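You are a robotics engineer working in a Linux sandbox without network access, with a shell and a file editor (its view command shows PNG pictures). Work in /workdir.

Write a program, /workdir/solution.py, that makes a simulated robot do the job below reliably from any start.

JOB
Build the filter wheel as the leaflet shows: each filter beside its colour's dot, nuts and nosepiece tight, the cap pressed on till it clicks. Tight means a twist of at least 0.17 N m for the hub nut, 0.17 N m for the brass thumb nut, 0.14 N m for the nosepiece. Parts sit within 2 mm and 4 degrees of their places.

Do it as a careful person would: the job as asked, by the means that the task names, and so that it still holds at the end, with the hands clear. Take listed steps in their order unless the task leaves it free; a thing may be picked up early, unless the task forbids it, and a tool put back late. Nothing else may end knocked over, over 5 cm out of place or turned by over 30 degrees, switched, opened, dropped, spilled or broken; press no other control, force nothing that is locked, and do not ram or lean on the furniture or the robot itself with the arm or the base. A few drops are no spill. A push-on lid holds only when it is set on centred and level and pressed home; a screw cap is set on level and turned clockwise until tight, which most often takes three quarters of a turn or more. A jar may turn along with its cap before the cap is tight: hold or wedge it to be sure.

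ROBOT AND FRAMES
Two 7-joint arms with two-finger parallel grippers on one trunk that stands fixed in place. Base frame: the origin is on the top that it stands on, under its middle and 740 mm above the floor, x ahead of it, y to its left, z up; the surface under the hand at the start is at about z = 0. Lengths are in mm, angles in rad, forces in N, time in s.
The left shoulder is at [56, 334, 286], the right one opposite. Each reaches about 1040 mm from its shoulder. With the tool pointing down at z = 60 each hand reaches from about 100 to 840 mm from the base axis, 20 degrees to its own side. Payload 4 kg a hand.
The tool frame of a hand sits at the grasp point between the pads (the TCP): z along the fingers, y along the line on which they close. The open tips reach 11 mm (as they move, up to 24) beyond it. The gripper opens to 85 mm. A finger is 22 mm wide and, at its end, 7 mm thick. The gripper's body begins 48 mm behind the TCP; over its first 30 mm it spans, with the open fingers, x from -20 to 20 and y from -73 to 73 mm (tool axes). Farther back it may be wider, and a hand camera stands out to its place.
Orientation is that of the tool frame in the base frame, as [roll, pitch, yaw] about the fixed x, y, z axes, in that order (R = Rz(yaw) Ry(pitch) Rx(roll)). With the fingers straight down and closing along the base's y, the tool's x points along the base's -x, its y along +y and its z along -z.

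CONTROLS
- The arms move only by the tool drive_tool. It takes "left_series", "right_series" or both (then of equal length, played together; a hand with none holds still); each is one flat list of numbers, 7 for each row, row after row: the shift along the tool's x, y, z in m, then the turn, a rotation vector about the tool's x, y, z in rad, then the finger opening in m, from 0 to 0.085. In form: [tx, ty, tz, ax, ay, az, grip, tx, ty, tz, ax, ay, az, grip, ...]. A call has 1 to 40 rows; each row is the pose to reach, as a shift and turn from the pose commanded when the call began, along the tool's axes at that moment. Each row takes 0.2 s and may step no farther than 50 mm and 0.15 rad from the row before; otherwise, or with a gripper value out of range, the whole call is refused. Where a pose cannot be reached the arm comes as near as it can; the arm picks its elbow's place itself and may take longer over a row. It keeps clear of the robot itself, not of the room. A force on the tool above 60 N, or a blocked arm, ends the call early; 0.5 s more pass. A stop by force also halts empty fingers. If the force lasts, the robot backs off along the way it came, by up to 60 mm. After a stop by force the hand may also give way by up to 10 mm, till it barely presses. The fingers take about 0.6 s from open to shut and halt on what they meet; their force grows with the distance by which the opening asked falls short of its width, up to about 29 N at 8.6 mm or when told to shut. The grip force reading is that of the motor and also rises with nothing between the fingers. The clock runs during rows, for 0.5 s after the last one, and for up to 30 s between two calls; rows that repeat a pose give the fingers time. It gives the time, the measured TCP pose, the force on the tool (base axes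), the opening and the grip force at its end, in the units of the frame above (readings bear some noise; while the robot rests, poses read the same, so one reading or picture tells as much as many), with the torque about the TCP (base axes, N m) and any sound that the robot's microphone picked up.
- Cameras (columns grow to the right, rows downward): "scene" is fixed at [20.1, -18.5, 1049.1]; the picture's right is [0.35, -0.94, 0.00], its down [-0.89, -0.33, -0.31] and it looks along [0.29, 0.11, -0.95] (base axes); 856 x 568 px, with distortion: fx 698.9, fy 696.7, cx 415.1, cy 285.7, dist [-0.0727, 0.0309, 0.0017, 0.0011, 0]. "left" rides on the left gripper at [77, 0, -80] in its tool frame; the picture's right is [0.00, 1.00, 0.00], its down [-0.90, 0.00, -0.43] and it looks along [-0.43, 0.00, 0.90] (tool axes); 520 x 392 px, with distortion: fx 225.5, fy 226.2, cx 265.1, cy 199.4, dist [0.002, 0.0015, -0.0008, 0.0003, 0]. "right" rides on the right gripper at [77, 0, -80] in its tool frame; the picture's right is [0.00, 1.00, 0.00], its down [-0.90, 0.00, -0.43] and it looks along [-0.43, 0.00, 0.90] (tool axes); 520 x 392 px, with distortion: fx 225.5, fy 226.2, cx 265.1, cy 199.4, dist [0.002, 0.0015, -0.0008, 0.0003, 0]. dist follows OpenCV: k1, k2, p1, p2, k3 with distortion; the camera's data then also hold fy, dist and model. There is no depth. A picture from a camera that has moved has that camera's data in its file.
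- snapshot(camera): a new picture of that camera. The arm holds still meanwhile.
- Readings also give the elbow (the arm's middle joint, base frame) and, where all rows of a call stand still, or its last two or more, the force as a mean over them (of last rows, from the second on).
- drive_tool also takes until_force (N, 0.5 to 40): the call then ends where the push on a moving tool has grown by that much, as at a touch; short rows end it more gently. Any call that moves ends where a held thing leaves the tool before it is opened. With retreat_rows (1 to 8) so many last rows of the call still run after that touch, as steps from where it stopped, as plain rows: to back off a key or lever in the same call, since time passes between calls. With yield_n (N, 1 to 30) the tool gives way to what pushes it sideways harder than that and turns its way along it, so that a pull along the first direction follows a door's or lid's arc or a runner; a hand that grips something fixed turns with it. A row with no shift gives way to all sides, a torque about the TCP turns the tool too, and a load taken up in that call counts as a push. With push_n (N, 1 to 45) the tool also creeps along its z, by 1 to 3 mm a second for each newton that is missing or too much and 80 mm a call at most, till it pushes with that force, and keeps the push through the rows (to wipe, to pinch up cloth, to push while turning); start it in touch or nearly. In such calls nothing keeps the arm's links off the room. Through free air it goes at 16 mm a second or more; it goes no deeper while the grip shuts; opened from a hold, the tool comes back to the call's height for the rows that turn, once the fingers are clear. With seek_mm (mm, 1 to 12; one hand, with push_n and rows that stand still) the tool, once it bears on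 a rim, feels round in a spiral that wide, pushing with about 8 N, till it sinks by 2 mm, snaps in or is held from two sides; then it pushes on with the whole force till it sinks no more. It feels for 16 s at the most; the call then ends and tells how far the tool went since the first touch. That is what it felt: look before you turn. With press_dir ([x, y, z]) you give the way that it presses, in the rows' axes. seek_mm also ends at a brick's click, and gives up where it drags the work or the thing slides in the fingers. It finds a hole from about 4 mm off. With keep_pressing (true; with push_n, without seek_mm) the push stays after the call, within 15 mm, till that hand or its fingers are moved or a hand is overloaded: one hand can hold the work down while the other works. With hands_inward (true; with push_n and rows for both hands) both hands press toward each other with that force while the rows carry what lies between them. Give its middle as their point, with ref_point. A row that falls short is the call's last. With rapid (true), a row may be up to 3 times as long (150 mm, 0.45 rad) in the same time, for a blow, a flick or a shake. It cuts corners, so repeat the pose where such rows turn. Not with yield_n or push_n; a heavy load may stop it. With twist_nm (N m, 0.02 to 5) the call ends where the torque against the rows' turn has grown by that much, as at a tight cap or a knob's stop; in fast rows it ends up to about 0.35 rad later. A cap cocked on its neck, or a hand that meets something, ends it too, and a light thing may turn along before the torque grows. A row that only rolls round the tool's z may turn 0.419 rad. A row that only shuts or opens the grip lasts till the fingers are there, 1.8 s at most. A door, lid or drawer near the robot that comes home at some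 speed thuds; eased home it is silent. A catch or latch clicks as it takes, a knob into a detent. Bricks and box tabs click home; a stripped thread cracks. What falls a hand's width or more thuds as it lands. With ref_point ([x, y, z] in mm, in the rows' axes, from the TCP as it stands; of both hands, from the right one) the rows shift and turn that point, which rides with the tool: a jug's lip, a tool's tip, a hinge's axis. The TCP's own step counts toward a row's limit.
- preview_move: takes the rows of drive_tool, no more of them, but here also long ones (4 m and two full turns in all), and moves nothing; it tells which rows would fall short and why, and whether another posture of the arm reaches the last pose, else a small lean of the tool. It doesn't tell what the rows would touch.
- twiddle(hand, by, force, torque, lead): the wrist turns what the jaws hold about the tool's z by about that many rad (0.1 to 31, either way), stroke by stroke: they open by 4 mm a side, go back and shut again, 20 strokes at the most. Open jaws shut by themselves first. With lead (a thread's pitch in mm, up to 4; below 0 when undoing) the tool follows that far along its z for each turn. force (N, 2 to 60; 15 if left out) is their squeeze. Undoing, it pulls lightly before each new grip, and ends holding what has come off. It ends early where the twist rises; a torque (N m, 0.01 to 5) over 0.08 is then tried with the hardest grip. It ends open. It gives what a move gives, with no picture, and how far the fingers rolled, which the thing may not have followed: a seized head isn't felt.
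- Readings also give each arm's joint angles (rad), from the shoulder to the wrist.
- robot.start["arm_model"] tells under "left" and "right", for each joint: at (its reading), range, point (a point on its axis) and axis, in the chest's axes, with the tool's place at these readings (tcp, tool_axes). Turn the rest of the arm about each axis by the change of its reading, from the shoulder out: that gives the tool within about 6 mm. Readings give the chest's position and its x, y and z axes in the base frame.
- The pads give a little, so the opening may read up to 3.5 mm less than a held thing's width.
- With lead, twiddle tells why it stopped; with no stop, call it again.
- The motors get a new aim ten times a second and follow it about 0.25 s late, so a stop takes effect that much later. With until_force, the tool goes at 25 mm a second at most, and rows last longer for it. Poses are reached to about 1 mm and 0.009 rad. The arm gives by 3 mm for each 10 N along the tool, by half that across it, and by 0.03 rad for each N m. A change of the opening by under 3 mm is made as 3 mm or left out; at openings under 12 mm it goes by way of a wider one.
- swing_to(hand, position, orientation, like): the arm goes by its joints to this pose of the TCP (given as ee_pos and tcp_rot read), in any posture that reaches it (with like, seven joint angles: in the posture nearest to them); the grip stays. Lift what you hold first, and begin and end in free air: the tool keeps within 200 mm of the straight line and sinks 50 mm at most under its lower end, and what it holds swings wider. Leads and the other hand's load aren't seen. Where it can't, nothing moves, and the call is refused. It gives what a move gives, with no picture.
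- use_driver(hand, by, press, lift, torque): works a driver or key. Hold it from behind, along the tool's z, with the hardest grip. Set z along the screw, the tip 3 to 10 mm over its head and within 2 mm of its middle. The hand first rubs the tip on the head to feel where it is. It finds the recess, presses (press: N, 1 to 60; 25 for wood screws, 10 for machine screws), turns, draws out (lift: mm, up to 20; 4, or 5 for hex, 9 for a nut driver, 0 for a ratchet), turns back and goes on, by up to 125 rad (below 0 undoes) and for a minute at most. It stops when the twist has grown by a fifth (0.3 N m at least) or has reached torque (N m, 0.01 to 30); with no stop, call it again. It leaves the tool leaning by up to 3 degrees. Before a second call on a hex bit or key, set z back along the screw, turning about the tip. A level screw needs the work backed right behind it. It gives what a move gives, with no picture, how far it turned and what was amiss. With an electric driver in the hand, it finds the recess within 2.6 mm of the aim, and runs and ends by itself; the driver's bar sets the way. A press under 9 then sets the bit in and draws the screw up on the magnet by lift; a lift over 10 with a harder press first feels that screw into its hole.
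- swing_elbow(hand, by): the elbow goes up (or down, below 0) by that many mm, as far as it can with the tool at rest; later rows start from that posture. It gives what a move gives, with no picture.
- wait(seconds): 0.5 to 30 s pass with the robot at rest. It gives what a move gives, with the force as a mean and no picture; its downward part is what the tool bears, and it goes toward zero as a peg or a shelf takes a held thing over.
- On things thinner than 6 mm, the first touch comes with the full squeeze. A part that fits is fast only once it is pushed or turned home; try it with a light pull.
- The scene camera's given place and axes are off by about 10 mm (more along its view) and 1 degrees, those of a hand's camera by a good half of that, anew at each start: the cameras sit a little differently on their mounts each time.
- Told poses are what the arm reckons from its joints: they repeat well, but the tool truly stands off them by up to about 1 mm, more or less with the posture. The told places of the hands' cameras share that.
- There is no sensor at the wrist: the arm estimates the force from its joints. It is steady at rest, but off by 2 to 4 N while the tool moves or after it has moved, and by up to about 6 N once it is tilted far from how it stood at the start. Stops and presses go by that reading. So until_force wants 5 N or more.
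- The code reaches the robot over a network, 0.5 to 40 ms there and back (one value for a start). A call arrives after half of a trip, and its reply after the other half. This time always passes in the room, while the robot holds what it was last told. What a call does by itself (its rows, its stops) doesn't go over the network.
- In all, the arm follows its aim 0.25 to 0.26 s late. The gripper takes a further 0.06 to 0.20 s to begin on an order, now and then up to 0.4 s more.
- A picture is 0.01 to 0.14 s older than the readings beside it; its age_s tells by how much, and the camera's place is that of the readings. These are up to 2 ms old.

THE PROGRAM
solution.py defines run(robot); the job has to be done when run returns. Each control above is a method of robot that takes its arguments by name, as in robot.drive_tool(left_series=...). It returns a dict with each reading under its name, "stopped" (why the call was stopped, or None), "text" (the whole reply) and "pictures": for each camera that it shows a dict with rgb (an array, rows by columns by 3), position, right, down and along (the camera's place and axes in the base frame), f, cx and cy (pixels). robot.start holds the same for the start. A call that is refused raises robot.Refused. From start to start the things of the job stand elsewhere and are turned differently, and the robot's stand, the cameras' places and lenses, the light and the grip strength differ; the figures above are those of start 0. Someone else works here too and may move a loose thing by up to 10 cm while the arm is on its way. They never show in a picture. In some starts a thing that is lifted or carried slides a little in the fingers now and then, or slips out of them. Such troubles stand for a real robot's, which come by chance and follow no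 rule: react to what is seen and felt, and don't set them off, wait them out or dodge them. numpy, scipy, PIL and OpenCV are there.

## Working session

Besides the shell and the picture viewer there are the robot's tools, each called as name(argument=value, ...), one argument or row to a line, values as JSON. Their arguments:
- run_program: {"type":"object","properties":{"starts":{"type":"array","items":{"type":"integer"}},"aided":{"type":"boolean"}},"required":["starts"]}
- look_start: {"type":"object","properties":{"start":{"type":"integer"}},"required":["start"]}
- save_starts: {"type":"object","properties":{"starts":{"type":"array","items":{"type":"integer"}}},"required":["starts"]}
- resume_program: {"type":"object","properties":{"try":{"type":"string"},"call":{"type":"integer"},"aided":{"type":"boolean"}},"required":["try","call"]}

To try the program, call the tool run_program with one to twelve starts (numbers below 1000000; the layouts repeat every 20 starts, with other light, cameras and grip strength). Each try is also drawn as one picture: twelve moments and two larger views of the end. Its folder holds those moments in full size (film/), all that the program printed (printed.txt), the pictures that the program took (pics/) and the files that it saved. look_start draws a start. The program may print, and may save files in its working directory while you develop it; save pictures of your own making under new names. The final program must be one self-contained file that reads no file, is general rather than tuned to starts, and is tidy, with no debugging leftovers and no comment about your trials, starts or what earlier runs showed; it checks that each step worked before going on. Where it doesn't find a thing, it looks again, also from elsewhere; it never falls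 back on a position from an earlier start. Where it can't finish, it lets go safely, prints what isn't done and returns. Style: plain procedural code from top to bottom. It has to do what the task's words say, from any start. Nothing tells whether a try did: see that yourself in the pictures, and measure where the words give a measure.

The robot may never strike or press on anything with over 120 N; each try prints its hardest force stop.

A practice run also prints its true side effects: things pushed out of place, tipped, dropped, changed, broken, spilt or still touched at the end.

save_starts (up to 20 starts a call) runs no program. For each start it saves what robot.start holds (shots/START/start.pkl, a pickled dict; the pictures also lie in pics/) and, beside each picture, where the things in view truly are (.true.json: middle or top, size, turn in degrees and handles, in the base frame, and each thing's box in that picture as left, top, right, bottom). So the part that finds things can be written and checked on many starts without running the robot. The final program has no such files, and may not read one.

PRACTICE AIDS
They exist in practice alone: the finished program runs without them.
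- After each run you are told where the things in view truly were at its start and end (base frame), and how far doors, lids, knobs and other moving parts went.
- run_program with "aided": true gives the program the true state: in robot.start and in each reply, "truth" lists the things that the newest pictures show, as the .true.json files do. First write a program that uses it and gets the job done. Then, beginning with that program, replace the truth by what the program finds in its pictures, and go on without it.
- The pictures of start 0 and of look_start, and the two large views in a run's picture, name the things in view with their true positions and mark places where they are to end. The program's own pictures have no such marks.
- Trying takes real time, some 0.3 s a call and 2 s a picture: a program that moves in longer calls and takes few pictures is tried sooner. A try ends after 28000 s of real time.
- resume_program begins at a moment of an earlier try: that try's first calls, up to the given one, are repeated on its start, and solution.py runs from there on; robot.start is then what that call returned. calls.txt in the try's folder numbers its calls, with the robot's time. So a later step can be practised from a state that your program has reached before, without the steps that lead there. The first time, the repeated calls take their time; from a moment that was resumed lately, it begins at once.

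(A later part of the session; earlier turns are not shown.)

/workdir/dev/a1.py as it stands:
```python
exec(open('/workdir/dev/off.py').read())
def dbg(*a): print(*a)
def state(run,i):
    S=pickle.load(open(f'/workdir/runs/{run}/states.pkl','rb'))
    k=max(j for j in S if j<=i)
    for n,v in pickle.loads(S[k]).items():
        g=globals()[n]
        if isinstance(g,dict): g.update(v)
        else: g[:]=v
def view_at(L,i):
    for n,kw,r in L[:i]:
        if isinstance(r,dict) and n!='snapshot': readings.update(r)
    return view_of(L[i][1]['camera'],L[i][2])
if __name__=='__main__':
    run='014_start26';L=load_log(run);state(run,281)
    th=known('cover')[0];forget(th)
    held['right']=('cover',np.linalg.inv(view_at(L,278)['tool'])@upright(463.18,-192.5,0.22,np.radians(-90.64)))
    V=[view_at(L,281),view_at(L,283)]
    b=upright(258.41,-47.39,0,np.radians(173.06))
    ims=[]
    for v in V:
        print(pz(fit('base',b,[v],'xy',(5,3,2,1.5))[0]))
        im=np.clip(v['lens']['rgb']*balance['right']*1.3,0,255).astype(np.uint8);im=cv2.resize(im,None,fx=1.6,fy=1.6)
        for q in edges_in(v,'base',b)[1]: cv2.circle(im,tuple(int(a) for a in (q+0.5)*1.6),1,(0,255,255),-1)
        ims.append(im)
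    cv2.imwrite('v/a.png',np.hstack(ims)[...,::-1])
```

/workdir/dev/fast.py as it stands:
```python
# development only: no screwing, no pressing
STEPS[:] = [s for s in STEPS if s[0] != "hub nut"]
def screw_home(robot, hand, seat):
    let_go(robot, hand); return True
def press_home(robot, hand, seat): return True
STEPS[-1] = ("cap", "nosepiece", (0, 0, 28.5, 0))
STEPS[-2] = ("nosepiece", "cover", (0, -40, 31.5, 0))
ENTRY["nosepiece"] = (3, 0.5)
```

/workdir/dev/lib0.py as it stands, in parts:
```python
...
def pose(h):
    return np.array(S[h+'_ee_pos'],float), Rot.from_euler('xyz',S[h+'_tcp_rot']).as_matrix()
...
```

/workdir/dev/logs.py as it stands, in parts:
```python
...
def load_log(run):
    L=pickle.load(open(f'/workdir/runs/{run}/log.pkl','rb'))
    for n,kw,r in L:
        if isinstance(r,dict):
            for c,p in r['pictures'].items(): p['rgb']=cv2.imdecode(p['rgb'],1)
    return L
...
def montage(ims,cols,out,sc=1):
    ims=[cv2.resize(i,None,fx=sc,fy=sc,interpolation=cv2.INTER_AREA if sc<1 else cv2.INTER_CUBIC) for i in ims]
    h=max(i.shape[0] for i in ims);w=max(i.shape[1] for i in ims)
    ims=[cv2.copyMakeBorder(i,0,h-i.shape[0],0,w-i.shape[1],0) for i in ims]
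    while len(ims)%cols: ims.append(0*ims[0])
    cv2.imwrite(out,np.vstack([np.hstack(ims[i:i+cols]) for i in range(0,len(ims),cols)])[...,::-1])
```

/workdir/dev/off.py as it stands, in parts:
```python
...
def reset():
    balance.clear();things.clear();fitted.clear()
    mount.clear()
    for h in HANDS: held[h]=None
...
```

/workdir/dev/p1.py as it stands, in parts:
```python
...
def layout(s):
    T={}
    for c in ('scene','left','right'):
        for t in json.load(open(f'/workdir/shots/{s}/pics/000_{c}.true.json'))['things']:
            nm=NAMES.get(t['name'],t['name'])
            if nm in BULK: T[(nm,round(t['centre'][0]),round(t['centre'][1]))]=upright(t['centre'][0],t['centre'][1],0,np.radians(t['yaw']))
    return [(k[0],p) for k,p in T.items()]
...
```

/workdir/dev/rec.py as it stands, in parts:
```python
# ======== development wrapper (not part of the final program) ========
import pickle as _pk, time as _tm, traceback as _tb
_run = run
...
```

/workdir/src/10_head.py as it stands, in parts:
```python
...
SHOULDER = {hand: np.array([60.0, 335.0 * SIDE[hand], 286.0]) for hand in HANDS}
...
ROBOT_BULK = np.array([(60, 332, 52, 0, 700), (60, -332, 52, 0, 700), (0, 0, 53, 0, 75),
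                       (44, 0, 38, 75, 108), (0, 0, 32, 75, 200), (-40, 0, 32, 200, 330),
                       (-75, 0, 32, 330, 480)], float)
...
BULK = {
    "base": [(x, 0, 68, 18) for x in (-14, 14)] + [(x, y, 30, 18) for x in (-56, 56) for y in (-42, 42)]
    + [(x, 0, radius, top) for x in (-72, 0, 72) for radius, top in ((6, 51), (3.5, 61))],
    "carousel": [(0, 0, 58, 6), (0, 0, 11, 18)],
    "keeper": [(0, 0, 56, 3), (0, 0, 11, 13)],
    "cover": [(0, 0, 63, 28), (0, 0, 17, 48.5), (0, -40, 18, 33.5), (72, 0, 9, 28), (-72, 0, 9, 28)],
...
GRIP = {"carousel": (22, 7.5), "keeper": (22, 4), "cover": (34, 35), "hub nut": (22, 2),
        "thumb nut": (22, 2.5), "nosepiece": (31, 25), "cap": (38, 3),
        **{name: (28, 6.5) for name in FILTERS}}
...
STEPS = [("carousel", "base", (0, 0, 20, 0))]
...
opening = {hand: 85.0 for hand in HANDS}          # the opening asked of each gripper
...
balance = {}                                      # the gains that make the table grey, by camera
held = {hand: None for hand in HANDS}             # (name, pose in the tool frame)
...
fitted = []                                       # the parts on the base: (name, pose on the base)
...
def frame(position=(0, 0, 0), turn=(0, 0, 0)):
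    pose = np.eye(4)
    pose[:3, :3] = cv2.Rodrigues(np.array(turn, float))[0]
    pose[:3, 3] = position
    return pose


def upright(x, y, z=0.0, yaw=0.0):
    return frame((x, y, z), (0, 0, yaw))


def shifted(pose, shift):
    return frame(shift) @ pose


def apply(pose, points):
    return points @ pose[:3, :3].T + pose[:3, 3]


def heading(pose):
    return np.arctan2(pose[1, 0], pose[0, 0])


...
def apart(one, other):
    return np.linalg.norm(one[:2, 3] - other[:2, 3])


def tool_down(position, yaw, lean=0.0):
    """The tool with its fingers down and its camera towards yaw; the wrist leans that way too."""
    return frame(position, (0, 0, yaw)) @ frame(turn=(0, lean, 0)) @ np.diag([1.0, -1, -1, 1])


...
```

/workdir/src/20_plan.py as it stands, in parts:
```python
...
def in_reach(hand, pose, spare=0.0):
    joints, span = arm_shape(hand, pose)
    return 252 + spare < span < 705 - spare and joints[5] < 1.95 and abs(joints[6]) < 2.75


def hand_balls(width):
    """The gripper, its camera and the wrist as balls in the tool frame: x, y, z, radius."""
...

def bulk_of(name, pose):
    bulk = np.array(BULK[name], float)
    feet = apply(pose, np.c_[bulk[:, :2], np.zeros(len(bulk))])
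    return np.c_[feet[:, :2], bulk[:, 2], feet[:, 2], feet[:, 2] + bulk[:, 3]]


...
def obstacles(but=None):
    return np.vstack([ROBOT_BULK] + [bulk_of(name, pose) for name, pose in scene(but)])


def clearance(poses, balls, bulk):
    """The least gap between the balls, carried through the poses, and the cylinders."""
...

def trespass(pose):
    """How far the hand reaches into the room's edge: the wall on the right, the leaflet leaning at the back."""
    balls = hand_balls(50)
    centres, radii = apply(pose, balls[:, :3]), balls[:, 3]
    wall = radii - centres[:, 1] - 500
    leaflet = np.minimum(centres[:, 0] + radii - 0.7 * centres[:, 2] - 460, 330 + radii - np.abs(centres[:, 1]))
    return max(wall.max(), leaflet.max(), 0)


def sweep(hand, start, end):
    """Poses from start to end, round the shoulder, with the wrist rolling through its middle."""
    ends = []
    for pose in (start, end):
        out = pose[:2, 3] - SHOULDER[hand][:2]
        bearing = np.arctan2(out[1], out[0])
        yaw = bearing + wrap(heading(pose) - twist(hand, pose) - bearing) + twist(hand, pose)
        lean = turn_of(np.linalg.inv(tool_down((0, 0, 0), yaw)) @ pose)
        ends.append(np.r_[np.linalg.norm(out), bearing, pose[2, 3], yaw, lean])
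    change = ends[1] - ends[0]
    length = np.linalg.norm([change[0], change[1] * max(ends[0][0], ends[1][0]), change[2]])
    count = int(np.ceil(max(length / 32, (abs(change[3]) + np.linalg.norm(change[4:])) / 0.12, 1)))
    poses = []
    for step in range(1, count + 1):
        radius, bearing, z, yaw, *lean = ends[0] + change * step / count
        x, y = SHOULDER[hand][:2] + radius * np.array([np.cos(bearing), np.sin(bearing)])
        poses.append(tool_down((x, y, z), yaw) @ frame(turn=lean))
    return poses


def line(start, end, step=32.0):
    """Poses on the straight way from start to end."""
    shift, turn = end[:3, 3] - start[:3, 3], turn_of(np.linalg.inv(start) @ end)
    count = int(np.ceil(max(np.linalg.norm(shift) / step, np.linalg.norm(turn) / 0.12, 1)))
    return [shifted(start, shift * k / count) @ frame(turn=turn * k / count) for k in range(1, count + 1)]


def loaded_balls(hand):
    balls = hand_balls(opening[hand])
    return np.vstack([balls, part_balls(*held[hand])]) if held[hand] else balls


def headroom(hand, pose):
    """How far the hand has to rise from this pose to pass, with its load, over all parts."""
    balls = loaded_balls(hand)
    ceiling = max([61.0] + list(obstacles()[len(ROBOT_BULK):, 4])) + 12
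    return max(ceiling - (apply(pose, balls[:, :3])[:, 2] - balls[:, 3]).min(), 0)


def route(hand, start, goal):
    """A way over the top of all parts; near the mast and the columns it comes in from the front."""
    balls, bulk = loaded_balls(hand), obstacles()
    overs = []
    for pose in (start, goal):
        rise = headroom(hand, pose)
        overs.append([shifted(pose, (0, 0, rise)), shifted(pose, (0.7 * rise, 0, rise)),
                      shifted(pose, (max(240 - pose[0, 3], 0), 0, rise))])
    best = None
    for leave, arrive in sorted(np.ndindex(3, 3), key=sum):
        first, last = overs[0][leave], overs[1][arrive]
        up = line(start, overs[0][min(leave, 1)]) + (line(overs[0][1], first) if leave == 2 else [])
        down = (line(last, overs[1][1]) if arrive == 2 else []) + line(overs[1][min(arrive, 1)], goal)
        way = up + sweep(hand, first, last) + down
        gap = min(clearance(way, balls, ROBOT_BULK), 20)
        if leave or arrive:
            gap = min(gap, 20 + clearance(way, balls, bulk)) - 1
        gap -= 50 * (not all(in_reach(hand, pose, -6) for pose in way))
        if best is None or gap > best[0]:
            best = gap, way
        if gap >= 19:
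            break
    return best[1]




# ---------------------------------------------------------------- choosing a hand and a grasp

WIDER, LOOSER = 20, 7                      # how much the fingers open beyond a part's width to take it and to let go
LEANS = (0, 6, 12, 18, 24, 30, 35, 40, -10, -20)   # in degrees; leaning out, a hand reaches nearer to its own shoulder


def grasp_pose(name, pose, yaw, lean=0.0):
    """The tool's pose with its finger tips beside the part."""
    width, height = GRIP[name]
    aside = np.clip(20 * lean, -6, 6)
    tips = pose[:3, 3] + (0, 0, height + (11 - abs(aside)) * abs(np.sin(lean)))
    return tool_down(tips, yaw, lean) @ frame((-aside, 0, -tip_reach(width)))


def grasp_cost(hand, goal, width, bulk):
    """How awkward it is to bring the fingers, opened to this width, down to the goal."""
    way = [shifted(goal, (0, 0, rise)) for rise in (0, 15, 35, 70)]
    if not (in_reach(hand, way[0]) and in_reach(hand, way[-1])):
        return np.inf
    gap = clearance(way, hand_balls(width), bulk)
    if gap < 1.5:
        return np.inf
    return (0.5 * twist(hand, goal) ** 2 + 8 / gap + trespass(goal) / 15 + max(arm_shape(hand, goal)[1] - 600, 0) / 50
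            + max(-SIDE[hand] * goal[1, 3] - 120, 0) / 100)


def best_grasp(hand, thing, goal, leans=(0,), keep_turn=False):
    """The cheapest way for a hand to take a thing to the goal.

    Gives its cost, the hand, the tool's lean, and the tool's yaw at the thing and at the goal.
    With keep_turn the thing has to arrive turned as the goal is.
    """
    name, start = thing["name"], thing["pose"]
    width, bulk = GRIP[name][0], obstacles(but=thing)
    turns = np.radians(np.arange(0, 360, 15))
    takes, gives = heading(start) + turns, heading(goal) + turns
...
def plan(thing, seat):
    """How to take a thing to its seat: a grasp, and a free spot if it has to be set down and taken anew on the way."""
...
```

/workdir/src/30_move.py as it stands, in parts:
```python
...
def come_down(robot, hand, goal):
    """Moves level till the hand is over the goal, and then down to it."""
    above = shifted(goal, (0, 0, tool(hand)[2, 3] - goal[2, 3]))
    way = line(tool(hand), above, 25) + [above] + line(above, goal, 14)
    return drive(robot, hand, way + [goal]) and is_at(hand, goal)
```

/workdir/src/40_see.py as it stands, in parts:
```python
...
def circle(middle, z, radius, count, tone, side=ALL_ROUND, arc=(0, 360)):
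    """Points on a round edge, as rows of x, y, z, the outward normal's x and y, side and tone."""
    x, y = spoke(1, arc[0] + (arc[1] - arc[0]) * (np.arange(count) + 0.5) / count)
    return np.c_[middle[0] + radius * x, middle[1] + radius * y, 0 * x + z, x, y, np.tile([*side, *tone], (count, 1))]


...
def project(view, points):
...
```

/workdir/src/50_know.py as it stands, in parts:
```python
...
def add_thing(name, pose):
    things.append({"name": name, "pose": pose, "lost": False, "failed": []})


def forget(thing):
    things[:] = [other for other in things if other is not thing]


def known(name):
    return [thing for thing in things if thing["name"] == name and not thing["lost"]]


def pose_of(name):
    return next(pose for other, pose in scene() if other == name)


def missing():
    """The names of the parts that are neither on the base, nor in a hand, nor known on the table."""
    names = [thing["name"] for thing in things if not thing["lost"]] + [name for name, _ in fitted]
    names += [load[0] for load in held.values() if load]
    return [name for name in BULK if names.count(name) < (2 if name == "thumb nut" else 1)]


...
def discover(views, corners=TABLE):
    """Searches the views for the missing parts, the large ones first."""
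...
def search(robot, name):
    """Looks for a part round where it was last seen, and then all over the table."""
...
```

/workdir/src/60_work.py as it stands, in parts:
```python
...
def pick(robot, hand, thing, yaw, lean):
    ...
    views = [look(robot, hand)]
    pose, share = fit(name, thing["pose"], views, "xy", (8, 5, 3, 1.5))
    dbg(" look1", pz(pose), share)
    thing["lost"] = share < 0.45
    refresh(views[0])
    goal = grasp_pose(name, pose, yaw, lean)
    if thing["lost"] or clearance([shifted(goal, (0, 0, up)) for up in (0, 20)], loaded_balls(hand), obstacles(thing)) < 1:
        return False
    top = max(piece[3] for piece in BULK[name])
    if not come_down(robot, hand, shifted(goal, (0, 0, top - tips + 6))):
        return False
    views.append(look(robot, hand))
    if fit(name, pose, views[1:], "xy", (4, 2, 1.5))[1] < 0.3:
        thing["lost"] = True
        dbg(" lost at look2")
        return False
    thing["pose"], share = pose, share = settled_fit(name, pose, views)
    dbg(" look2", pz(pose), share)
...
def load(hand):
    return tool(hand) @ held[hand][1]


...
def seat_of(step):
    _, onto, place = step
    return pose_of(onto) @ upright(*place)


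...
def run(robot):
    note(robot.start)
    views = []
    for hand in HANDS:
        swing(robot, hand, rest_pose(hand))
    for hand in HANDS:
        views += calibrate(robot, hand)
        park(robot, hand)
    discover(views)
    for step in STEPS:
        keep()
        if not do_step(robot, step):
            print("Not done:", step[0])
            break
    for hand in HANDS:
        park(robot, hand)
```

```bash
cd /workdir && cat > dev/tr.py <<'EOF'
import sys,pickle,numpy as np
# truth history of things: prints changes
run=sys.argv[1];pat=sys.argv[2] if len(sys.argv)>2 else ''
L=pickle.load(open(f'/workdir/runs/{run}/log.pkl','rb'))
last={};t=0
for i,(n,kw,r) in enumerate(L):
    if not isinstance(r,dict): continue
    t=r.get('time_s',t)
    for th in r.get('truth') or []:
        if pat not in th['name']: continue
        c=np.array(th['centre']);key=th['name']
        seen=last.setdefault(key,[])
        if not any(np.abs(c-a).max()<1.5 and abs(b-th['tilt'])<2 for a,b in seen[-3:]):
            if seen or pat: print(i,n,t,key,c,'yaw',th['yaw'],'tilt',th['tilt'],{k:v for k,v in th.items() if k not in('name','centre','yaw','tilt','size','box','foot_top_z')})
            seen.append((c,th['tilt']))
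EOF
python3 dev/tr.py 015_start32 thumb; python3 dev/tr.py 015_start21 green;  python3 dev/tr.py 015_start21 cover; python3 dev/tr.py 015_start27 orange; python3 dev/tr.py 015_start28 purple; python3 dev/tr.py 015_start28 orange; python3 dev/tr.py 014_start28 orange; python3 dev/tr.py 015_start24 green
```

```text
0 start 0.0 brass thumb nut [ 381. -333.    6.] yaw -66.0 tilt 0 {}
0 start 0.0 brass thumb nut [ 279. -409.    6.] yaw -101.0 tilt 0 {}
249 drive_tool 392.3 brass thumb nut [ 381. -333.   21.] yaw -66.0 tilt 0 {}
250 drive_tool 396.2 brass thumb nut [257.  21.  91.] yaw -2.0 tilt 0 {}
252 drive_tool 398.2 brass thumb nut [284.  74.  67.] yaw -2.0 tilt 0 {}
252 drive_tool 398.2 brass thumb nut [ 279. -409.    6.] yaw -101.0 tilt 0 {}
255 drive_tool 401.9 brass thumb nut [284.  74.  58.] yaw -3.0 tilt 0 {}
268 drive_tool 417.2 brass thumb nut [ 278. -409.   21.] yaw -101.0 tilt 0 {}
269 drive_tool 418.6 brass thumb nut [ 265. -419.    6.] yaw 33.0 tilt 180 {}
281 drive_tool 431.2 brass thumb nut [ 265. -419.   21.] yaw 33.0 tilt 179 {}
282 drive_tool 434.3 brass thumb nut [284.  74.  58.] yaw -3.0 tilt 0 {}
282 drive_tool 434.3 brass thumb nut [ 273. -213.    6.] yaw 84.0 tilt 180 {}
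295 drive_tool 455.0 brass thumb nut [ 274. -213.   21.] yaw 83.0 tilt 180 {}
296 drive_tool 458.1 brass thumb nut [248.   0.  92.] yaw 27.0 tilt 180 {}
297 swing_elbow 459.3 brass thumb nut [284.  74.  58.] yaw -3.0 tilt 0 {}
299 drive_tool 461.3 brass thumb nut [221. -54.  69.] yaw 27.0 tilt 180 {}
301 drive_tool 462.3 brass thumb nut [221. -54.  66.] yaw 27.0 tilt 180 {}
304 drive_tool 466.9 brass thumb nut [220. -55.  53.] yaw 27.0 tilt 180 {}
305 drive_tool 468.0 brass thumb nut [284.  74.  58.] yaw -3.0 tilt 0 {}
0 start 0.0 green filter [226. -69.   8.] yaw -137.0 tilt 0 {}
176 drive_tool 284.7 green filter [227. -69.  23.] yaw -137.0 tilt 0 {}
177 drive_tool 287.4 green filter [425.  29.  79.] yaw -152.0 tilt 0 {}
179 drive_tool 289.8 green filter [369. 100.  20.] yaw -116.0 tilt 0 {}
180 drive_tool 291.7 green filter [370.  99.   8.] yaw -116.0 tilt 0 {}
190 drive_tool 301.6 green filter [370.  99.  23.] yaw -116.0 tilt 0 {}
191 drive_tool 303.9 green filter [424.  28.  82.] yaw -153.0 tilt 0 {}
193 drive_tool 306.3 green filter [441. -29.  38.] yaw -153.0 tilt 0 {}
196 drive_tool 309.8 green filter [441. -30.  28.] yaw -153.0 tilt 0 {}
197 drive_tool 311.3 green filter [441. -31.  29.] yaw -153.0 tilt 3 {}
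0 start 0.0 red wheel cover [ 446. -249.   24.] yaw -91.0 tilt 0 {}
224 drive_tool 348.4 red wheel cover [ 384. -246.   24.] yaw -91.0 tilt 0 {}
226 drive_tool 350.5 red wheel cover [ 367. -245.   24.] yaw -91.0 tilt 0 {}
235 drive_tool 358.3 red wheel cover [ 367. -245.   40.] yaw -91.0 tilt 0 {}
236 drive_tool 360.8 red wheel cover [349. -69.  97.] yaw -75.0 tilt 1 {}
238 drive_tool 362.9 red wheel cover [403. -41.  62.] yaw -76.0 tilt 1 {}
240 drive_tool 363.9 red wheel cover [403. -40.  59.] yaw -76.0 tilt 1 {}
242 drive_tool 368.5 red wheel cover [402. -40.  42.] yaw -76.0 tilt 0 {}
0 start 0.0 orange filter [304.  92.   8.] yaw -106.0 tilt 0 {}
103 drive_tool 185.3 orange filter [304.  93.  23.] yaw -106.0 tilt 0 {}
104 drive_tool 186.9 orange filter [315.  66.   8.] yaw -97.0 tilt 0 {}
118 drive_tool 203.8 orange filter [315.  66.  23.] yaw -97.0 tilt 0 {}
119 drive_tool 205.5 orange filter [342. -10.  82.] yaw -90.0 tilt 0 {}
121 drive_tool 207.7 orange filter [290.   1.  24.] yaw -111.0 tilt 0 {}
122 drive_tool 210.2 orange filter [290.   1.   8.] yaw -110.0 tilt 0 {}
135 drive_tool 225.1 orange filter [392. -42.  39.] yaw -104.0 tilt 0 {}
137 drive_tool 226.2 orange filter [392. -43.  36.] yaw -104.0 tilt 0 {}
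139 drive_tool 229.5 orange filter [392. -43.  28.] yaw -104.0 tilt 0 {}
140 drive_tool 230.7 orange filter [392. -42.  29.] yaw -105.0 tilt 3 {}
201 drive_tool 309.8 orange filter [391. -42.  31.] yaw -106.0 tilt 5 {}
0 start 0.0 purple filter [240. 270.   8.] yaw -3.0 tilt 0 {}
155 drive_tool 255.8 purple filter [240. 270.  23.] yaw -3.0 tilt 0 {}
156 drive_tool 258.9 purple filter [347.  50.  81.] yaw -41.0 tilt 0 {}
158 drive_tool 261.2 purple filter [394.  88.  36.] yaw -42.0 tilt 0 {}
160 drive_tool 263.6 purple filter [330. 180.  21.] yaw -16.0 tilt 0 {}
161 drive_tool 265.8 purple filter [330. 180.   8.] yaw -16.0 tilt 0 {}
172 drive_tool 284.3 purple filter [329. 181.  23.] yaw -16.0 tilt 0 {}
173 drive_tool 285.8 purple filter [348. 123.  81.] yaw -11.0 tilt 0 {}
175 drive_tool 288.2 purple filter [394.  88.  38.] yaw -11.0 tilt 0 {}
177 drive_tool 289.1 purple filter [396.  88.  37.] yaw -11.0 tilt 0 {}
181 drive_tool 294.3 purple filter [395.  87.  28.] yaw -11.0 tilt 0 {}
182 drive_tool 295.4 purple filter [395.  86.  29.] yaw -11.0 tilt 2 {}
235 drive_tool 363.8 purple filter [395.  87.  30.] yaw -11.0 tilt 4 {}
0 start 0.0 orange filter [183. 145.   8.] yaw -30.0 tilt 0 {}
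100 drive_tool 182.9 orange filter [183. 145.  24.] yaw -29.0 tilt 0 {}
101 drive_tool 185.2 orange filter [293.  14.  80.] yaw -69.0 tilt 0 {}
103 drive_tool 187.5 orange filter [331.  61.  38.] yaw -69.0 tilt 1 {}
105 drive_tool 188.5 orange filter [331.  61.  36.] yaw -69.0 tilt 1 {}
106 drive_tool 190.8 orange filter [331.  61.  28.] yaw -69.0 tilt 1 {}
181 drive_tool 294.3 orange filter [331.  61.  30.] yaw -69.0 tilt 2 {}
0 start 0.0 orange filter [183. 145.   8.] yaw -30.0 tilt 0 {}
99 drive_tool 177.8 orange filter [104. 145.   8.] yaw -29.0 tilt 0 {}
112 drive_tool 203.3 orange filter [105. 144.  23.] yaw -29.0 tilt 0 {}
113 drive_tool 206.0 orange filter [293.  15.  82.] yaw -52.0 tilt 0 {}
115 drive_tool 208.4 orange filter [331.  62.  38.] yaw -52.0 tilt 0 {}
120 drive_tool 212.1 orange filter [330.  62.  36.] yaw -52.0 tilt 0 {}
121 drive_tool 214.5 orange filter [331.  62.  28.] yaw -52.0 tilt 0 {}
153 drive_tool 254.4 orange filter [331.  62.  28.] yaw -51.0 tilt 2 {}
173 drive_tool 283.8 orange filter [330.  61.  30.] yaw -50.0 tilt 2 {}
0 start 0.0 green filter [389. 148.   8.] yaw -73.0 tilt 0 {}
182 drive_tool 287.3 green filter [389. 148.  23.] yaw -73.0 tilt 0 {}
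183 drive_tool 290.0 green filter [255. -28.  82.] yaw -85.0 tilt 0 {}
185 drive_tool 292.4 green filter [301. -68.  38.] yaw -85.0 tilt 0 {}
187 drive_tool 293.3 green filter [300. -69.  36.] yaw -85.0 tilt 0 {}
188 drive_tool 295.9 green filter [301. -70.  28.] yaw -85.0 tilt 0 {}
189 drive_tool 297.0 green filter [302. -71.  29.] yaw -88.0 tilt 2 {}
```

```bash
cd /workdir && cat > dev/fin.py <<'EOF'
import sys,pickle,glob,os,numpy as np
# last true pose of each part, against its place
ANG={"red": -90, "orange": -30, "yellow": 30,"green": 90, "blue": 150, "purple": 210}
for d in sorted(glob.glob(f'/workdir/runs/{sys.argv[1]}*')):
    L=pickle.load(open(d+'/log.pkl','rb'));last={}
    for i,(n,kw,r) in enumerate(L):
        if isinstance(r,dict):
            for th in r.get('truth') or []: last[th['name']]=(i,th)
    if not last: continue
    b=last['drive base'][1];out=[]
    for k,(i,th) in last.items():
        if k in('drive base','filter wheel leaflet','brass thumb nut'): continue
        a=np.radians(b['yaw']);R=np.array([[np.cos(a),np.sin(a)],[-np.sin(a),np.cos(a)]])
        p=R@(np.array(th['centre'][:2])-b['centre'][:2]);w=k.split()[0];extra=''
        if k.endswith(' filter'):
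            q=np.radians(ANG[w]);p=np.array([[np.cos(q),np.sin(q)],[-np.sin(q),np.cos(q)]])@p-(40,0)
        elif 'nose' in k or 'cap' in k: p=p-(0,-40)
        elif 'nut' not in k: extra=' yaw%+d'%((th['yaw']-b['yaw']+180)%360-180)
        out.append('%s@%d(%.1f,%.1f) z%d t%d%s'%(k.split()[-1 if 'filter' not in k.split()[-1] else 0],i,*p,th['centre'][2],th['tilt'],extra))
    print(os.path.basename(d),'; '.join(out))
EOF
python3 dev/fin.py 014; python3 dev/fin.py 015; python3 dev/tr.py 015_start27 carousel;  python3 dev/tr.py 014_start26 carousel
```

```text
014_start26 carousel@424(1.0,0.1) z29 t0 yaw+0; red@424(0.2,0.9) z29 t0; orange@424(0.6,-0.7) z29 t2; yellow@424(-0.1,-0.6) z29 t2; green@424(-0.7,-0.2) z29 t2; blue@424(-0.0,0.1) z30 t0; purple@424(0.3,0.3) z29 t1; plate@424(0.0,0.0) z44 t0 yaw+0; cover@424(0.1,-1.0) z42 t0 yaw+0; nut@424(0.0,0.0) z56 t0; nosepiece@424(-0.1,-0.3) z67 t0; cap@424(-0.1,-0.3) z83 t0
014_start28 carousel@219(0.0,0.0) z29 t0 yaw+1; red@219(-0.4,-0.2) z29 t0; orange@219(0.4,0.3) z29 t0; yellow@219(-0.2,0.1) z29 t2; green@219(-239.4,-125.9) z8 t0; blue@219(-304.8,227.4) z8 t0; purple@219(0.6,0.7) z29 t1; plate@219(212.0,-8.5) z7 t0 yaw-142; cover@219(30.7,205.6) z24 t0 yaw-96; nut@219(169.3,153.5) z6 t0; nosepiece@219(-90.7,-366.5) z20 t0; cap@219(137.2,389.0) z7 t0
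014_start34 carousel@424(0.7,-0.7) z29 t0 yaw+0; red@424(1.0,-0.0) z30 t0; orange@424(0.8,0.1) z29 t0; yellow@424(0.2,-1.0) z29 t2; green@424(-1.1,-0.7) z30 t0; blue@424(-0.2,0.4) z29 t2; purple@424(-0.2,1.0) z30 t0; plate@424(0.0,0.0) z44 t0 yaw+0; cover@424(0.7,0.7) z42 t0 yaw+0; nut@424(0.0,0.0) z56 t0; nosepiece@424(0.0,0.4) z67 t0; cap@424(0.0,0.4) z83 t0
015_start21 carousel@347(0.0,0.0) z29 t0 yaw+0; red@347(-0.7,0.5) z29 t2; orange@347(0.5,0.2) z29 t2; yellow@347(-0.4,0.7) z29 t2; green@347(0.0,-0.7) z29 t2; blue@347(-0.4,-0.1) z29 t1; purple@347(-0.4,0.7) z29 t0; plate@347(0.2,1.0) z45 t0 yaw+1; cover@347(0.0,0.0) z42 t0 yaw+0; nut@347(311.8,-270.5) z6 t0; nosepiece@347(0.5,0.7) z69 t0; cap@347(-0.5,1.0) z87 t0
015_start23 carousel@370(0.0,-1.0) z29 t0 yaw+0; red@370(1.0,-0.3) z29 t2; orange@370(-0.0,-0.5) z29 t2; yellow@370(-0.7,-1.2) z29 t0; green@370(0.0,-0.3) z29 t2; blue@370(-0.6,0.4) z29 t2; purple@370(0.3,0.5) z29 t0; plate@370(0.0,0.0) z45 t0 yaw+0; cover@370(0.0,-1.0) z42 t0 yaw+0; nut@370(345.1,-3.0) z6 t0; nosepiece@370(0.7,-1.0) z69 t0; cap@370(0.7,-1.0) z87 t0
015_start24 carousel@324(0.0,0.0) z29 t0 yaw+0; red@324(0.3,-0.0) z30 t2; orange@324(-1.0,-0.5) z29 t0; yellow@324(-0.4,-0.1) z30 t1; green@324(-0.4,0.7) z29 t2; blue@324(0.3,0.3) z29 t2; purple@324(0.5,0.2) z29 t2; plate@324(-0.7,0.7) z45 t1 yaw+0; cover@324(-0.7,0.7) z42 t0 yaw+0; nut@324(75.9,-134.5) z6 t0; nosepiece@324(-0.0,1.1) z69 t0; cap@324(-0.0,1.1) z87 t0
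015_start27 carousel@377(0.0,0.0) z29 t0 yaw+0; red@377(0.2,-0.5) z29 t2; orange@377(-0.6,-0.5) z29 t2; yellow@377(-0.2,0.2) z30 t2; green@377(0.1,0.5) z30 t1; blue@377(0.2,0.1) z30 t1; purple@377(0.7,-0.2) z29 t2; plate@377(0.0,0.0) z45 t0 yaw+0; cover@377(-1.0,-0.1) z42 t0 yaw+0; nut@377(313.7,-62.9) z6 t0; nosepiece@377(-0.5,-0.2) z69 t0; cap@377(-0.6,0.8) z87 t0
015_start28 carousel@384(-0.4,-0.9) z29 t0 yaw+0; red@384(0.9,0.4) z29 t0; orange@384(-0.4,-0.8) z29 t0; yellow@384(-1.0,-0.5) z29 t0; green@384(-0.4,-0.2) z30 t2; blue@384(-0.5,0.2) z30 t2; purple@384(0.6,0.7) z29 t2; plate@384(0.0,0.0) z45 t1 yaw+0; cover@384(-0.4,-0.9) z42 t0 yaw+0; nut@384(169.3,153.5) z6 t0; nosepiece@384(-0.5,-0.5) z69 t0; cap@384(-0.5,-0.5) z87 t0
015_start29 carousel@336(-0.0,-1.0) z29 t0 yaw+0; red@336(1.0,-1.0) z30 t1; orange@336(-0.1,-1.2) z29 t0; yellow@336(-1.1,-0.5) z29 t2; green@336(0.0,0.0) z29 t0; blue@336(0.3,0.2) z30 t0; purple@336(0.3,-0.2) z29 t0; plate@336(-0.0,-1.0) z45 t0 yaw-1; cover@336(-1.0,-1.0) z42 t0 yaw+0; nut@336(147.0,-64.0) z6 t0; nosepiece@336(-1.0,-1.0) z69 t0; cap@336(-1.0,0.0) z87 t0
015_start30 carousel@332(1.0,-0.1) z29 t0 yaw+0; red@332(0.4,1.1) z29 t1; orange@332(0.3,-0.3) z29 t2; yellow@332(-0.0,-0.1) z30 t2; green@332(-0.8,-0.8) z29 t0; purple@332(-0.8,0.5) z29 t0; plate@332(1.0,-0.1) z45 t1 yaw+0; cover@332(0.0,0.0) z42 t0 yaw+0; nut@332(49.1,358.7) z6 t0; nosepiece@332(0.1,-0.3) z69 t0; cap@332(0.1,-0.3) z87 t0; blue@285(-0.6,-0.7) z29 t0
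015_start32 carousel@354(-0.9,-0.4) z29 t0 yaw+0; red@354(0.2,-0.4) z29 t2; orange@354(-1.2,0.3) z29 t0; yellow@354(-0.9,0.3) z29 t1; green@354(-0.2,0.5) z29 t1; blue@354(0.2,0.6) z31 t1; purple@354(0.1,0.2) z30 t1; plate@354(0.0,0.0) z45 t1 yaw+0; cover@354(-0.9,-0.4) z42 t0 yaw+0; nut@354(-315.2,-170.4) z6 t0; nosepiece@354(-0.4,-0.2) z69 t0; cap@354(-0.4,-0.2) z87 t0
0 start 0.0 filter carousel [462. 191.   9.] yaw -69.0 tilt 0 {}
47 drive_tool 108.8 filter carousel [462. 191.  24.] yaw -69.0 tilt 0 {}
63 drive_tool 128.7 filter carousel [376.  35.  82.] yaw -94.0 tilt 0 {}
65 drive_tool 130.7 filter carousel [414. -10.  63.] yaw -94.0 tilt 0 {}
67 drive_tool 131.7 filter carousel [414. -10.  61.] yaw -94.0 tilt 0 {}
68 drive_tool 137.6 filter carousel [414. -10.  29.] yaw -94.0 tilt 0 {}
89 drive_tool 167.1 filter carousel [414. -10.  29.] yaw -95.0 tilt 2 {}
0 start 0.0 filter carousel [451.  11.   9.] yaw 44.0 tilt 0 {}
47 drive_tool 110.7 filter carousel [450.  11.  24.] yaw 44.0 tilt 0 {}
48 drive_tool 114.9 filter carousel [294. -85.  83.] yaw 153.0 tilt 0 {}
49 drive_tool 116.2 filter carousel [ 266. -106.   81.] yaw 173.0 tilt 0 {}
51 drive_tool 118.2 filter carousel [258. -46.  64.] yaw 174.0 tilt 0 {}
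53 drive_tool 119.2 filter carousel [258. -47.  62.] yaw 174.0 tilt 0 {}
56 drive_tool 127.0 filter carousel [258. -47.  29.] yaw 174.0 tilt 0 {}
78 drive_tool 151.7 filter carousel [258. -47.  29.] yaw 173.0 tilt 2 {}
```

```bash
cd /workdir && python3 - <<'EOF'
import json,numpy as np
for s in range(20):
    for t in json.load(open(f'shots/{s}/pics/000_scene.true.json'))['things']:
        if 'leaflet' in t['name']:
            print(s,t['centre'],t['size'],t['yaw'],t['tilt'],t['foot_top_z'],end=' | ')
    if s%2: print()
print({t['name'] for s in range(20) for c in ('scene','left','right') for t in json.load(open(f'shots/{s}/pics/000_{c}.true.json'))['things']})
EOF
cat > dev/a4.py <<'EOF'
exec(open('/workdir/dev/a1.py').read().split("if __name__")[0])
run='015_start32';L=load_log(run);ims=[]
for i,p in ((243,(381,-333,0)),(245,(381,-333,0)),(262,(279,-409,0)),(264,(279,-409,0)),(275,(265,-419,0)),(277,(265,-419,0)),(289,(273,-213,0)),(291,(273,-213,0))):
    while L[i][0]!='snapshot': i+=1
    state(run,i);v=view_at(L,i);c=project(v,np.array([p])+(0,0,6))[0].astype(int)
    im=np.clip(v['lens']['rgb']*balance[v['hand']]*1.3,0,255).astype(np.uint8)
    ims.append(cv2.resize(cv2.getRectSubPix(im,(70,70),tuple(map(float,c))),None,fx=4,fy=4,interpolation=cv2.INTER_CUBIC))
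montage(ims,4,'v/a.png')
EOF
python3 dev/a4.py
```

```text
0 [652.0, 76.0, 133.0] [420.0, 193.0, 265.0] -88.0 0 [0.0, 265.0] | 1 [650.0, -37.0, 133.0] [420.0, 193.0, 265.0] -88.0 0 [0.0, 265.0] | 
2 [609.0, 0.0, 133.0] [420.0, 193.0, 265.0] -90.0 0 [0.0, 265.0] | 3 [609.0, 50.0, 133.0] [420.0, 193.0, 265.0] -90.0 0 [0.0, 265.0] | 
4 [659.0, 0.0, 133.0] [420.0, 193.0, 265.0] -90.0 0 [0.0, 265.0] | 5 [655.0, -112.0, 133.0] [420.0, 193.0, 265.0] -90.0 0 [0.0, 265.0] | 
6 [659.0, 0.0, 133.0] [420.0, 193.0, 265.0] -90.0 0 [0.0, 265.0] | 7 [659.0, 0.0, 133.0] [420.0, 193.0, 265.0] -90.0 0 [0.0, 265.0] | 
8 [609.0, 50.0, 133.0] [420.0, 193.0, 265.0] -90.0 0 [0.0, 265.0] | 9 [559.0, 0.0, 133.0] [420.0, 193.0, 265.0] -90.0 0 [0.0, 265.0] | 
10 [659.0, 0.0, 133.0] [420.0, 193.0, 265.0] -90.0 0 [0.0, 265.0] | 11 [659.0, 100.0, 133.0] [420.0, 193.0, 265.0] -90.0 0 [0.0, 265.0] | 
12 [655.0, -18.0, 133.0] [420.0, 193.0, 265.0] -90.0 0 [0.0, 265.0] | 13 [600.0, 34.0, 133.0] [420.0, 193.0, 265.0] -89.0 0 [0.0, 265.0] | 
14 [654.0, 15.0, 133.0] [420.0, 193.0, 265.0] -89.0 0 [0.0, 265.0] | 15 [603.0, 58.0, 133.0] [420.0, 193.0, 265.0] -89.0 0 [0.0, 265.0] | 
16 [649.0, 67.0, 133.0] [420.0, 193.0, 265.0] -89.0 0 [0.0, 265.0] | 17 [609.0, -50.0, 133.0] [420.0, 193.0, 265.0] -90.0 0 [0.0, 265.0] | 
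18 [609.0, 0.0, 133.0] [420.0, 193.0, 265.0] -90.0 0 [0.0, 265.0] | 19 [659.0, 50.0, 133.0] [420.0, 193.0, 265.0] -90.0 0 [0.0, 265.0] | 
{'orange filter', 'nosepiece', 'filter wheel leaflet', 'yellow dust cap', 'blue filter', 'filter carousel', 'green filter', 'yellow filter', 'red wheel cover', 'purple filter', 'drive base', 'black keeper plate', 'brass thumb nut', 'red filter', 'hub nut'}
```

View /workdir/v/a.png

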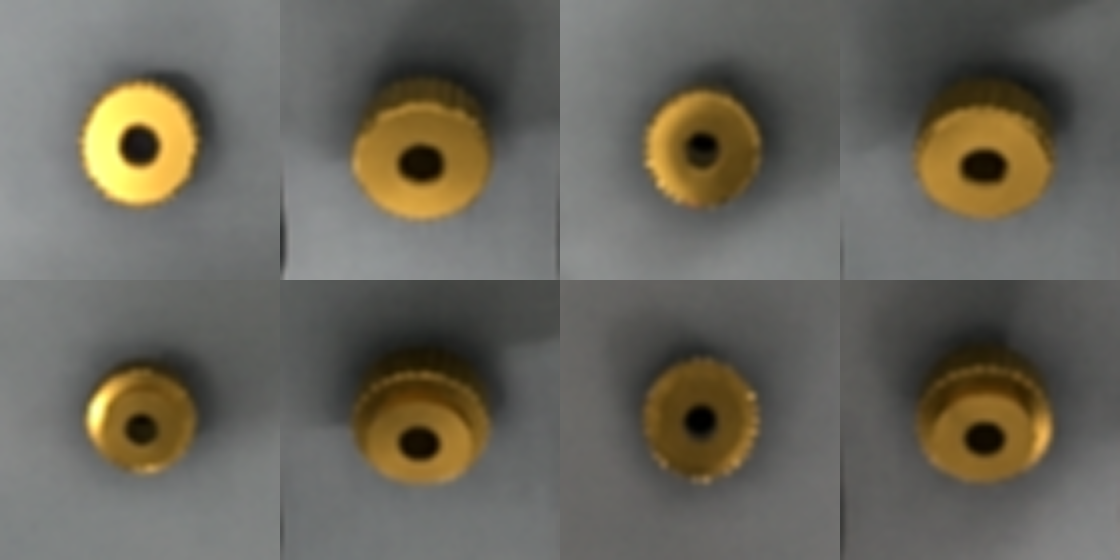

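```bash
cd /workdir && cat > dev/sub.py <<'EOF'
def sub(f,a,b,n=1):
    s=open('/workdir/'+f).read(); assert s.count(a)>=1,(f,a); open('/workdir/'+f,'w').write(s.replace(a,b) if n==0 else s.replace(a,b,n))
def cut(f,a,b,new):
    s=open('/workdir/'+f).read(); i=s.index(a); j=s.index(b,i) if b else len(s); open('/workdir/'+f,'w').write(s[:i]+new+s[j:])
EOF
python3 - <<'EOF'
exec(open('/workdir/dev/sub.py').read())
sub('src/20_plan.py','''def trespass(pose):
    """How far the hand reaches into the room's edge: the wall on the right, the leaflet leaning at the back."""
    balls = hand_balls(50)
''','''def trespass(pose, balls):
    """How far the balls reach into the room's edge: the wall on the right, the leaflet leaning at the back."""
''')
sub('src/20_plan.py','trespass(goal) / 15','trespass(goal, balls) / 15')
sub('src/20_plan.py','''    gap = clearance(way, hand_balls(width), bulk)
''','''    balls = hand_balls(width)
    gap = clearance(way, balls, bulk)
''')
sub('src/20_plan.py','def sweep(hand, start, end):','def sweep(hand, start, end, step=32.0, detour=(0, 0)):')
cut('src/20_plan.py','    count = int(np.ceil(max(length / 32','def line(','''    turning = abs(change[3]) + np.linalg.norm(change[4:])
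    count = int(np.ceil(max((length + 2 * np.linalg.norm(detour)) / step, turning / 0.12, 1)))
    poses = []
    for share in np.arange(1, count + 1) / count:
        radius, bearing, z, yaw, *lean = ends[0] + change * share
        place = SHOULDER[hand][:2] + radius * np.array([np.cos(bearing), np.sin(bearing)])
        poses.append(tool_down((*(place + np.sin(np.pi * share) * np.array(detour)), z), yaw) @ frame(turn=lean))
    return poses


''')
sub('src/20_plan.py','def route(hand, start, goal):','def high_route(hand, start, goal):')
sub('src/20_plan.py','''    return best[1]




''','''    return best[1]


def lowest_pass(hand, pose, bulk):
    """The least height of the TCP at which the hand and its load, turned as in this pose, pass over what stands there."""
    name, grasp = held[hand]
    balls, pieces = hand_balls(opening[hand]), bulk_of(name, pose @ grasp)
    centres = apply(pose, balls[:, :3])
    discs = np.vstack([np.c_[centres[:, :2], balls[:, 3], centres[:, 2] - balls[:, 3]], pieces[:, :4]])
    under = np.linalg.norm(discs[:, None, :2] - bulk[:, :2], axis=2) < discs[:, None, 2] + bulk[:, 2] + 9
    over_table = height_of(name) - GRIP[name][1] + 5 - pieces[0, 3]
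    return pose[2, 3] + np.where(under, bulk[:, 4] + 8 - discs[:, None, 3], over_table).max(initial=over_table)


def low_route(hand, start, goal):
    """A way that keeps the load low and, where it can, takes it round the other parts; None if there is none."""
    balls, bulk = loaded_balls(hand), obstacles()[len(ROBOT_BULK):]
    deepest = max(trespass(start, balls), trespass(goal, balls)) + 3
    nearest = min(clearance([start, goal], balls, ROBOT_BULK) - 2, 15)
    options = []
    for detour in np.ndindex(5, 5):
        way = [start] + sweep(hand, start, goal, 20, min(apart(start, goal) / 4, 55) * (np.array(detour) - 2))
        floors = np.array([lowest_pass(hand, pose, bulk) for pose in way])
        floors[[0, -1]] = np.maximum(floors[[0, -1]], (start[2, 3], goal[2, 3]))
        rows_off = np.abs(np.subtract.outer(np.arange(len(way)), np.arange(len(way))))
        heights = (floors - 20 * np.maximum(rows_off - 1, 0)).max(1)
        way = [shifted(pose, (0, 0, height - pose[2, 3])) for pose, height in zip(way, heights)]
        options.append(((heights - start[2, 3]).sum() + (start[2, 3] - floors.min() + 4) * len(way), way))
    for _, way in sorted(options, key=lambda option: option[0]):
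        if all(in_reach(hand, pose, -6) and trespass(pose, balls) < deepest for pose in way):
            if clearance(way, balls, ROBOT_BULK) > nearest:
                return line(start, way[0], 20) + way[1:] + line(way[-1], goal, 20)
    return None


def route(hand, start, goal):
    """A load is carried low, so that it has not far to fall, provided that all that stands in its way is known."""
    return held[hand] and not missing() and low_route(hand, start, goal) or high_route(hand, start, goal)


''')
sub('src/20_plan.py','def bulk_of(name, pose):','''def height_of(name):
    return max(piece[3] for piece in BULK[name])


def bulk_of(name, pose):''')
sub('src/60_work.py','''    top = max(piece[3] for piece in BULK[name])
    if not come_down(robot, hand, shifted(goal, (0, 0, top - tips + 6))):''','''    if not come_down(robot, hand, shifted(goal, (0, 0, height_of(name) - tips + 6))):''')
sub('src/60_work.py','''    discover(views)
    for step''','''    discover(views)
    for name in missing():
        search(robot, name)
    for step''')
sub('dev/rec.py','import pickle as _pk,','''_out = open('debug.txt', 'w')
_print = print
def print(*a):
    _print(*a, file=_out, flush=True)
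    if str(a[0]).startswith(('Not', 'cpu')): _print(*a)
import pickle as _pk,''')
sub('dev/fast.py','STEPS[:] =','STEPS[:] =')
EOF
cat > dev/p2.py <<'EOF'
exec(open('/workdir/dev/p1.py').read().split("if __name__")[0])
ims=[]
for s in [int(a) for a in sys.argv[1:]]:
    reset()
    for nm,p in layout(s): add_thing(nm,p)
    im=np.full((520,800,3),255,np.uint8);P=lambda q:(int(400-q[1]*0.72),int(510-q[0]*0.72))
    for x,y,r,_,_ in obstacles(): cv2.circle(im,P((x,y)),int(r*0.72),(150,150,150),1)
    out=[];t0=time.time()
    for step in STEPS:
        name=step[0]
        for k in range(4 if known(name) else 0):
            ch=[(*plan(t,seat_of(step)),t) for t in known(name)]
            (cost,hand,lean,take,give),spot,thing=min(ch,key=lambda c:c[0][0])
            g=grasp_pose(name,thing['pose'],take,lean);held[hand]=name,np.linalg.inv(g)@thing['pose'];opening[hand]=0;forget(thing)
            if spot is None:
                e=grasp_pose(name,seat_of(step),give);e=shifted(e,(0,0,max(headroom(hand,e),40)));e2=shifted(e,-60*e[:3,0]*(1,1,0));e=e2 if in_reach(hand,e2) else e
            else: e=shifted(grasp_pose(name,spot,give,lean),(0,0,14))
            way=low_route(hand,shifted(g,(0,0,15)),e)
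            if way is None: out.append(name+' NONE')
            else:
                F=np.array([(w@held[hand][1])[:3,3] for w in way]);out.append('%s %d/%d'%(name.split()[0],(F[:,2]<22).sum(),len(F)))
                assert max(np.linalg.norm(a[:3,3]-b[:3,3]) for a,b in zip(way,way[1:]))<48
                for f in F: cv2.circle(im,P(f),2,(0,150,0) if f[2]<22 else (230,150,0) if f[2]<40 else (255,0,0),-1)
            held[hand]=None
            if spot is None: break
            add_thing(name,upright(*spot[:2,3],0,heading(thing['pose'])+give-take))
        fitted.append((name,np.linalg.inv(pose_of('base'))@seat_of(step)))
    print(s,', '.join(out),round(time.time()-t0,1));ims.append(im)
montage(ims[:4],2,'v/a.png')
EOF
python3 dev/p2.py 4 9 8 12 0 1 2 3 5 7 11 15 17
```

```text
4 carousel NONE, red 15/22, orange 21/30, yellow 27/32, purple 24/29, blue 21/32, green 9/14, keeper 20/33, hub 17/25, cover 16/26, thumb 3/9, thumb 11/20, nosepiece 25/32, cap NONE 2.0
9 carousel 16/26, red 17/28, orange 5/10, yellow 23/31, purple 13/21, blue 26/34, green 14/19, keeper 16/28, hub 17/24, cover 11/23, thumb 13/21, thumb 28/34, nosepiece 18/18, nosepiece 12/18, cap 33/40 2.4
8 carousel 16/23, red 20/20, red 2/7, orange 16/21, yellow 13/13, yellow 3/9, purple 17/24, blue 15/15, blue 4/10, green 23/29, keeper 15/23, hub 6/12, cover 8/16, thumb 9/15, thumb 29/37, nosepiece 15/21, cap 29/37 3.6
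12 carousel 4/33, red 23/32, orange 18/24, yellow 22/28, purple 20/28, blue 18/27, green 15/21, keeper 18/28, hub 20/20, hub 14/24, cover 21/33, thumb 26/33, thumb 22/22, thumb 0/6, nosepiece 23/32, cap 18/25 3.6
0 carousel 16/27, red 20/28, orange 3/11, yellow 15/20, purple 7/13, blue 24/36, green 6/12, keeper 34/49, hub 21/29, cover 9/16, thumb 14/20, thumb 14/21, nosepiece 21/28, cap 15/22 1.8
1 carousel 17/27, red 11/16, orange 12/18, yellow 30/41, purple 9/14, blue 9/17, green 19/26, keeper 20/26, cover 19/28, thumb 15/21, thumb 37/50, thumb 1/7, nosepiece 31/37, cap 19/26 2.8
2 carousel 4/15, red 18/25, orange 8/16, yellow 18/27, purple 3/9, blue 21/30, green 5/11, keeper 25/38, hub 28/37, cover 15/21, thumb 32/42, thumb 35/35, thumb 5/11, nosepiece 20/27, cap NONE 3.0
3 carousel 2/33, red 24/29, orange 2/10, yellow 15/23, purple 5/12, blue 19/28, green 17/26, keeper 18/25, hub 24/32, cover 14/24, thumb 4/10, thumb 44/58, thumb 5/11, nosepiece 25/25, nosepiece 3/9, cap 18/25 3.4
5 carousel 1/18, red 5/11, orange 15/24, yellow 18/25, purple 8/13, blue 21/29, green 13/20, keeper 13/24, hub 16/24, cover 17/26, thumb 11/11, thumb 7/15, thumb 13/22, nosepiece 32/38, cap NONE 3.5
7 carousel 10/21, red 6/11, orange 6/11, yellow 26/33, purple 18/23, blue 27/35, green 15/20, keeper 23/30, hub 19/25, cover 20/30, thumb 7/13, thumb 20/30, nosepiece NONE, cap 14/21 1.7
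11 carousel 17/42, red 11/20, orange 19/29, yellow 15/30, purple 28/34, blue 6/13, green 17/23, keeper 14/28, hub 26/34, cover 18/28, thumb 33/40, thumb 20/28, nosepiece 31/37, cap 21/29 2.5
15 carousel 14/20, red 12/20, orange 4/10, yellow 34/40, yellow 7/15, purple 17/24, blue 33/48, blue 15/23, green 10/15, keeper 19/29, hub 19/19, hub 2/9, cover 18/28, thumb 7/13, thumb 22/22, thumb 7/15, nosepiece 11/17, cap 25/33 4.8
17 carousel 13/23, red 10/21, orange 8/14, yellow 18/27, purple 8/13, blue 18/18, blue 16/24, green 25/32, keeper 12/12, keeper 18/26, hub 25/25, hub 2/8, cover 12/21, thumb 4/10, thumb 31/39, nosepiece 18/27, cap 29/36 3.6
```

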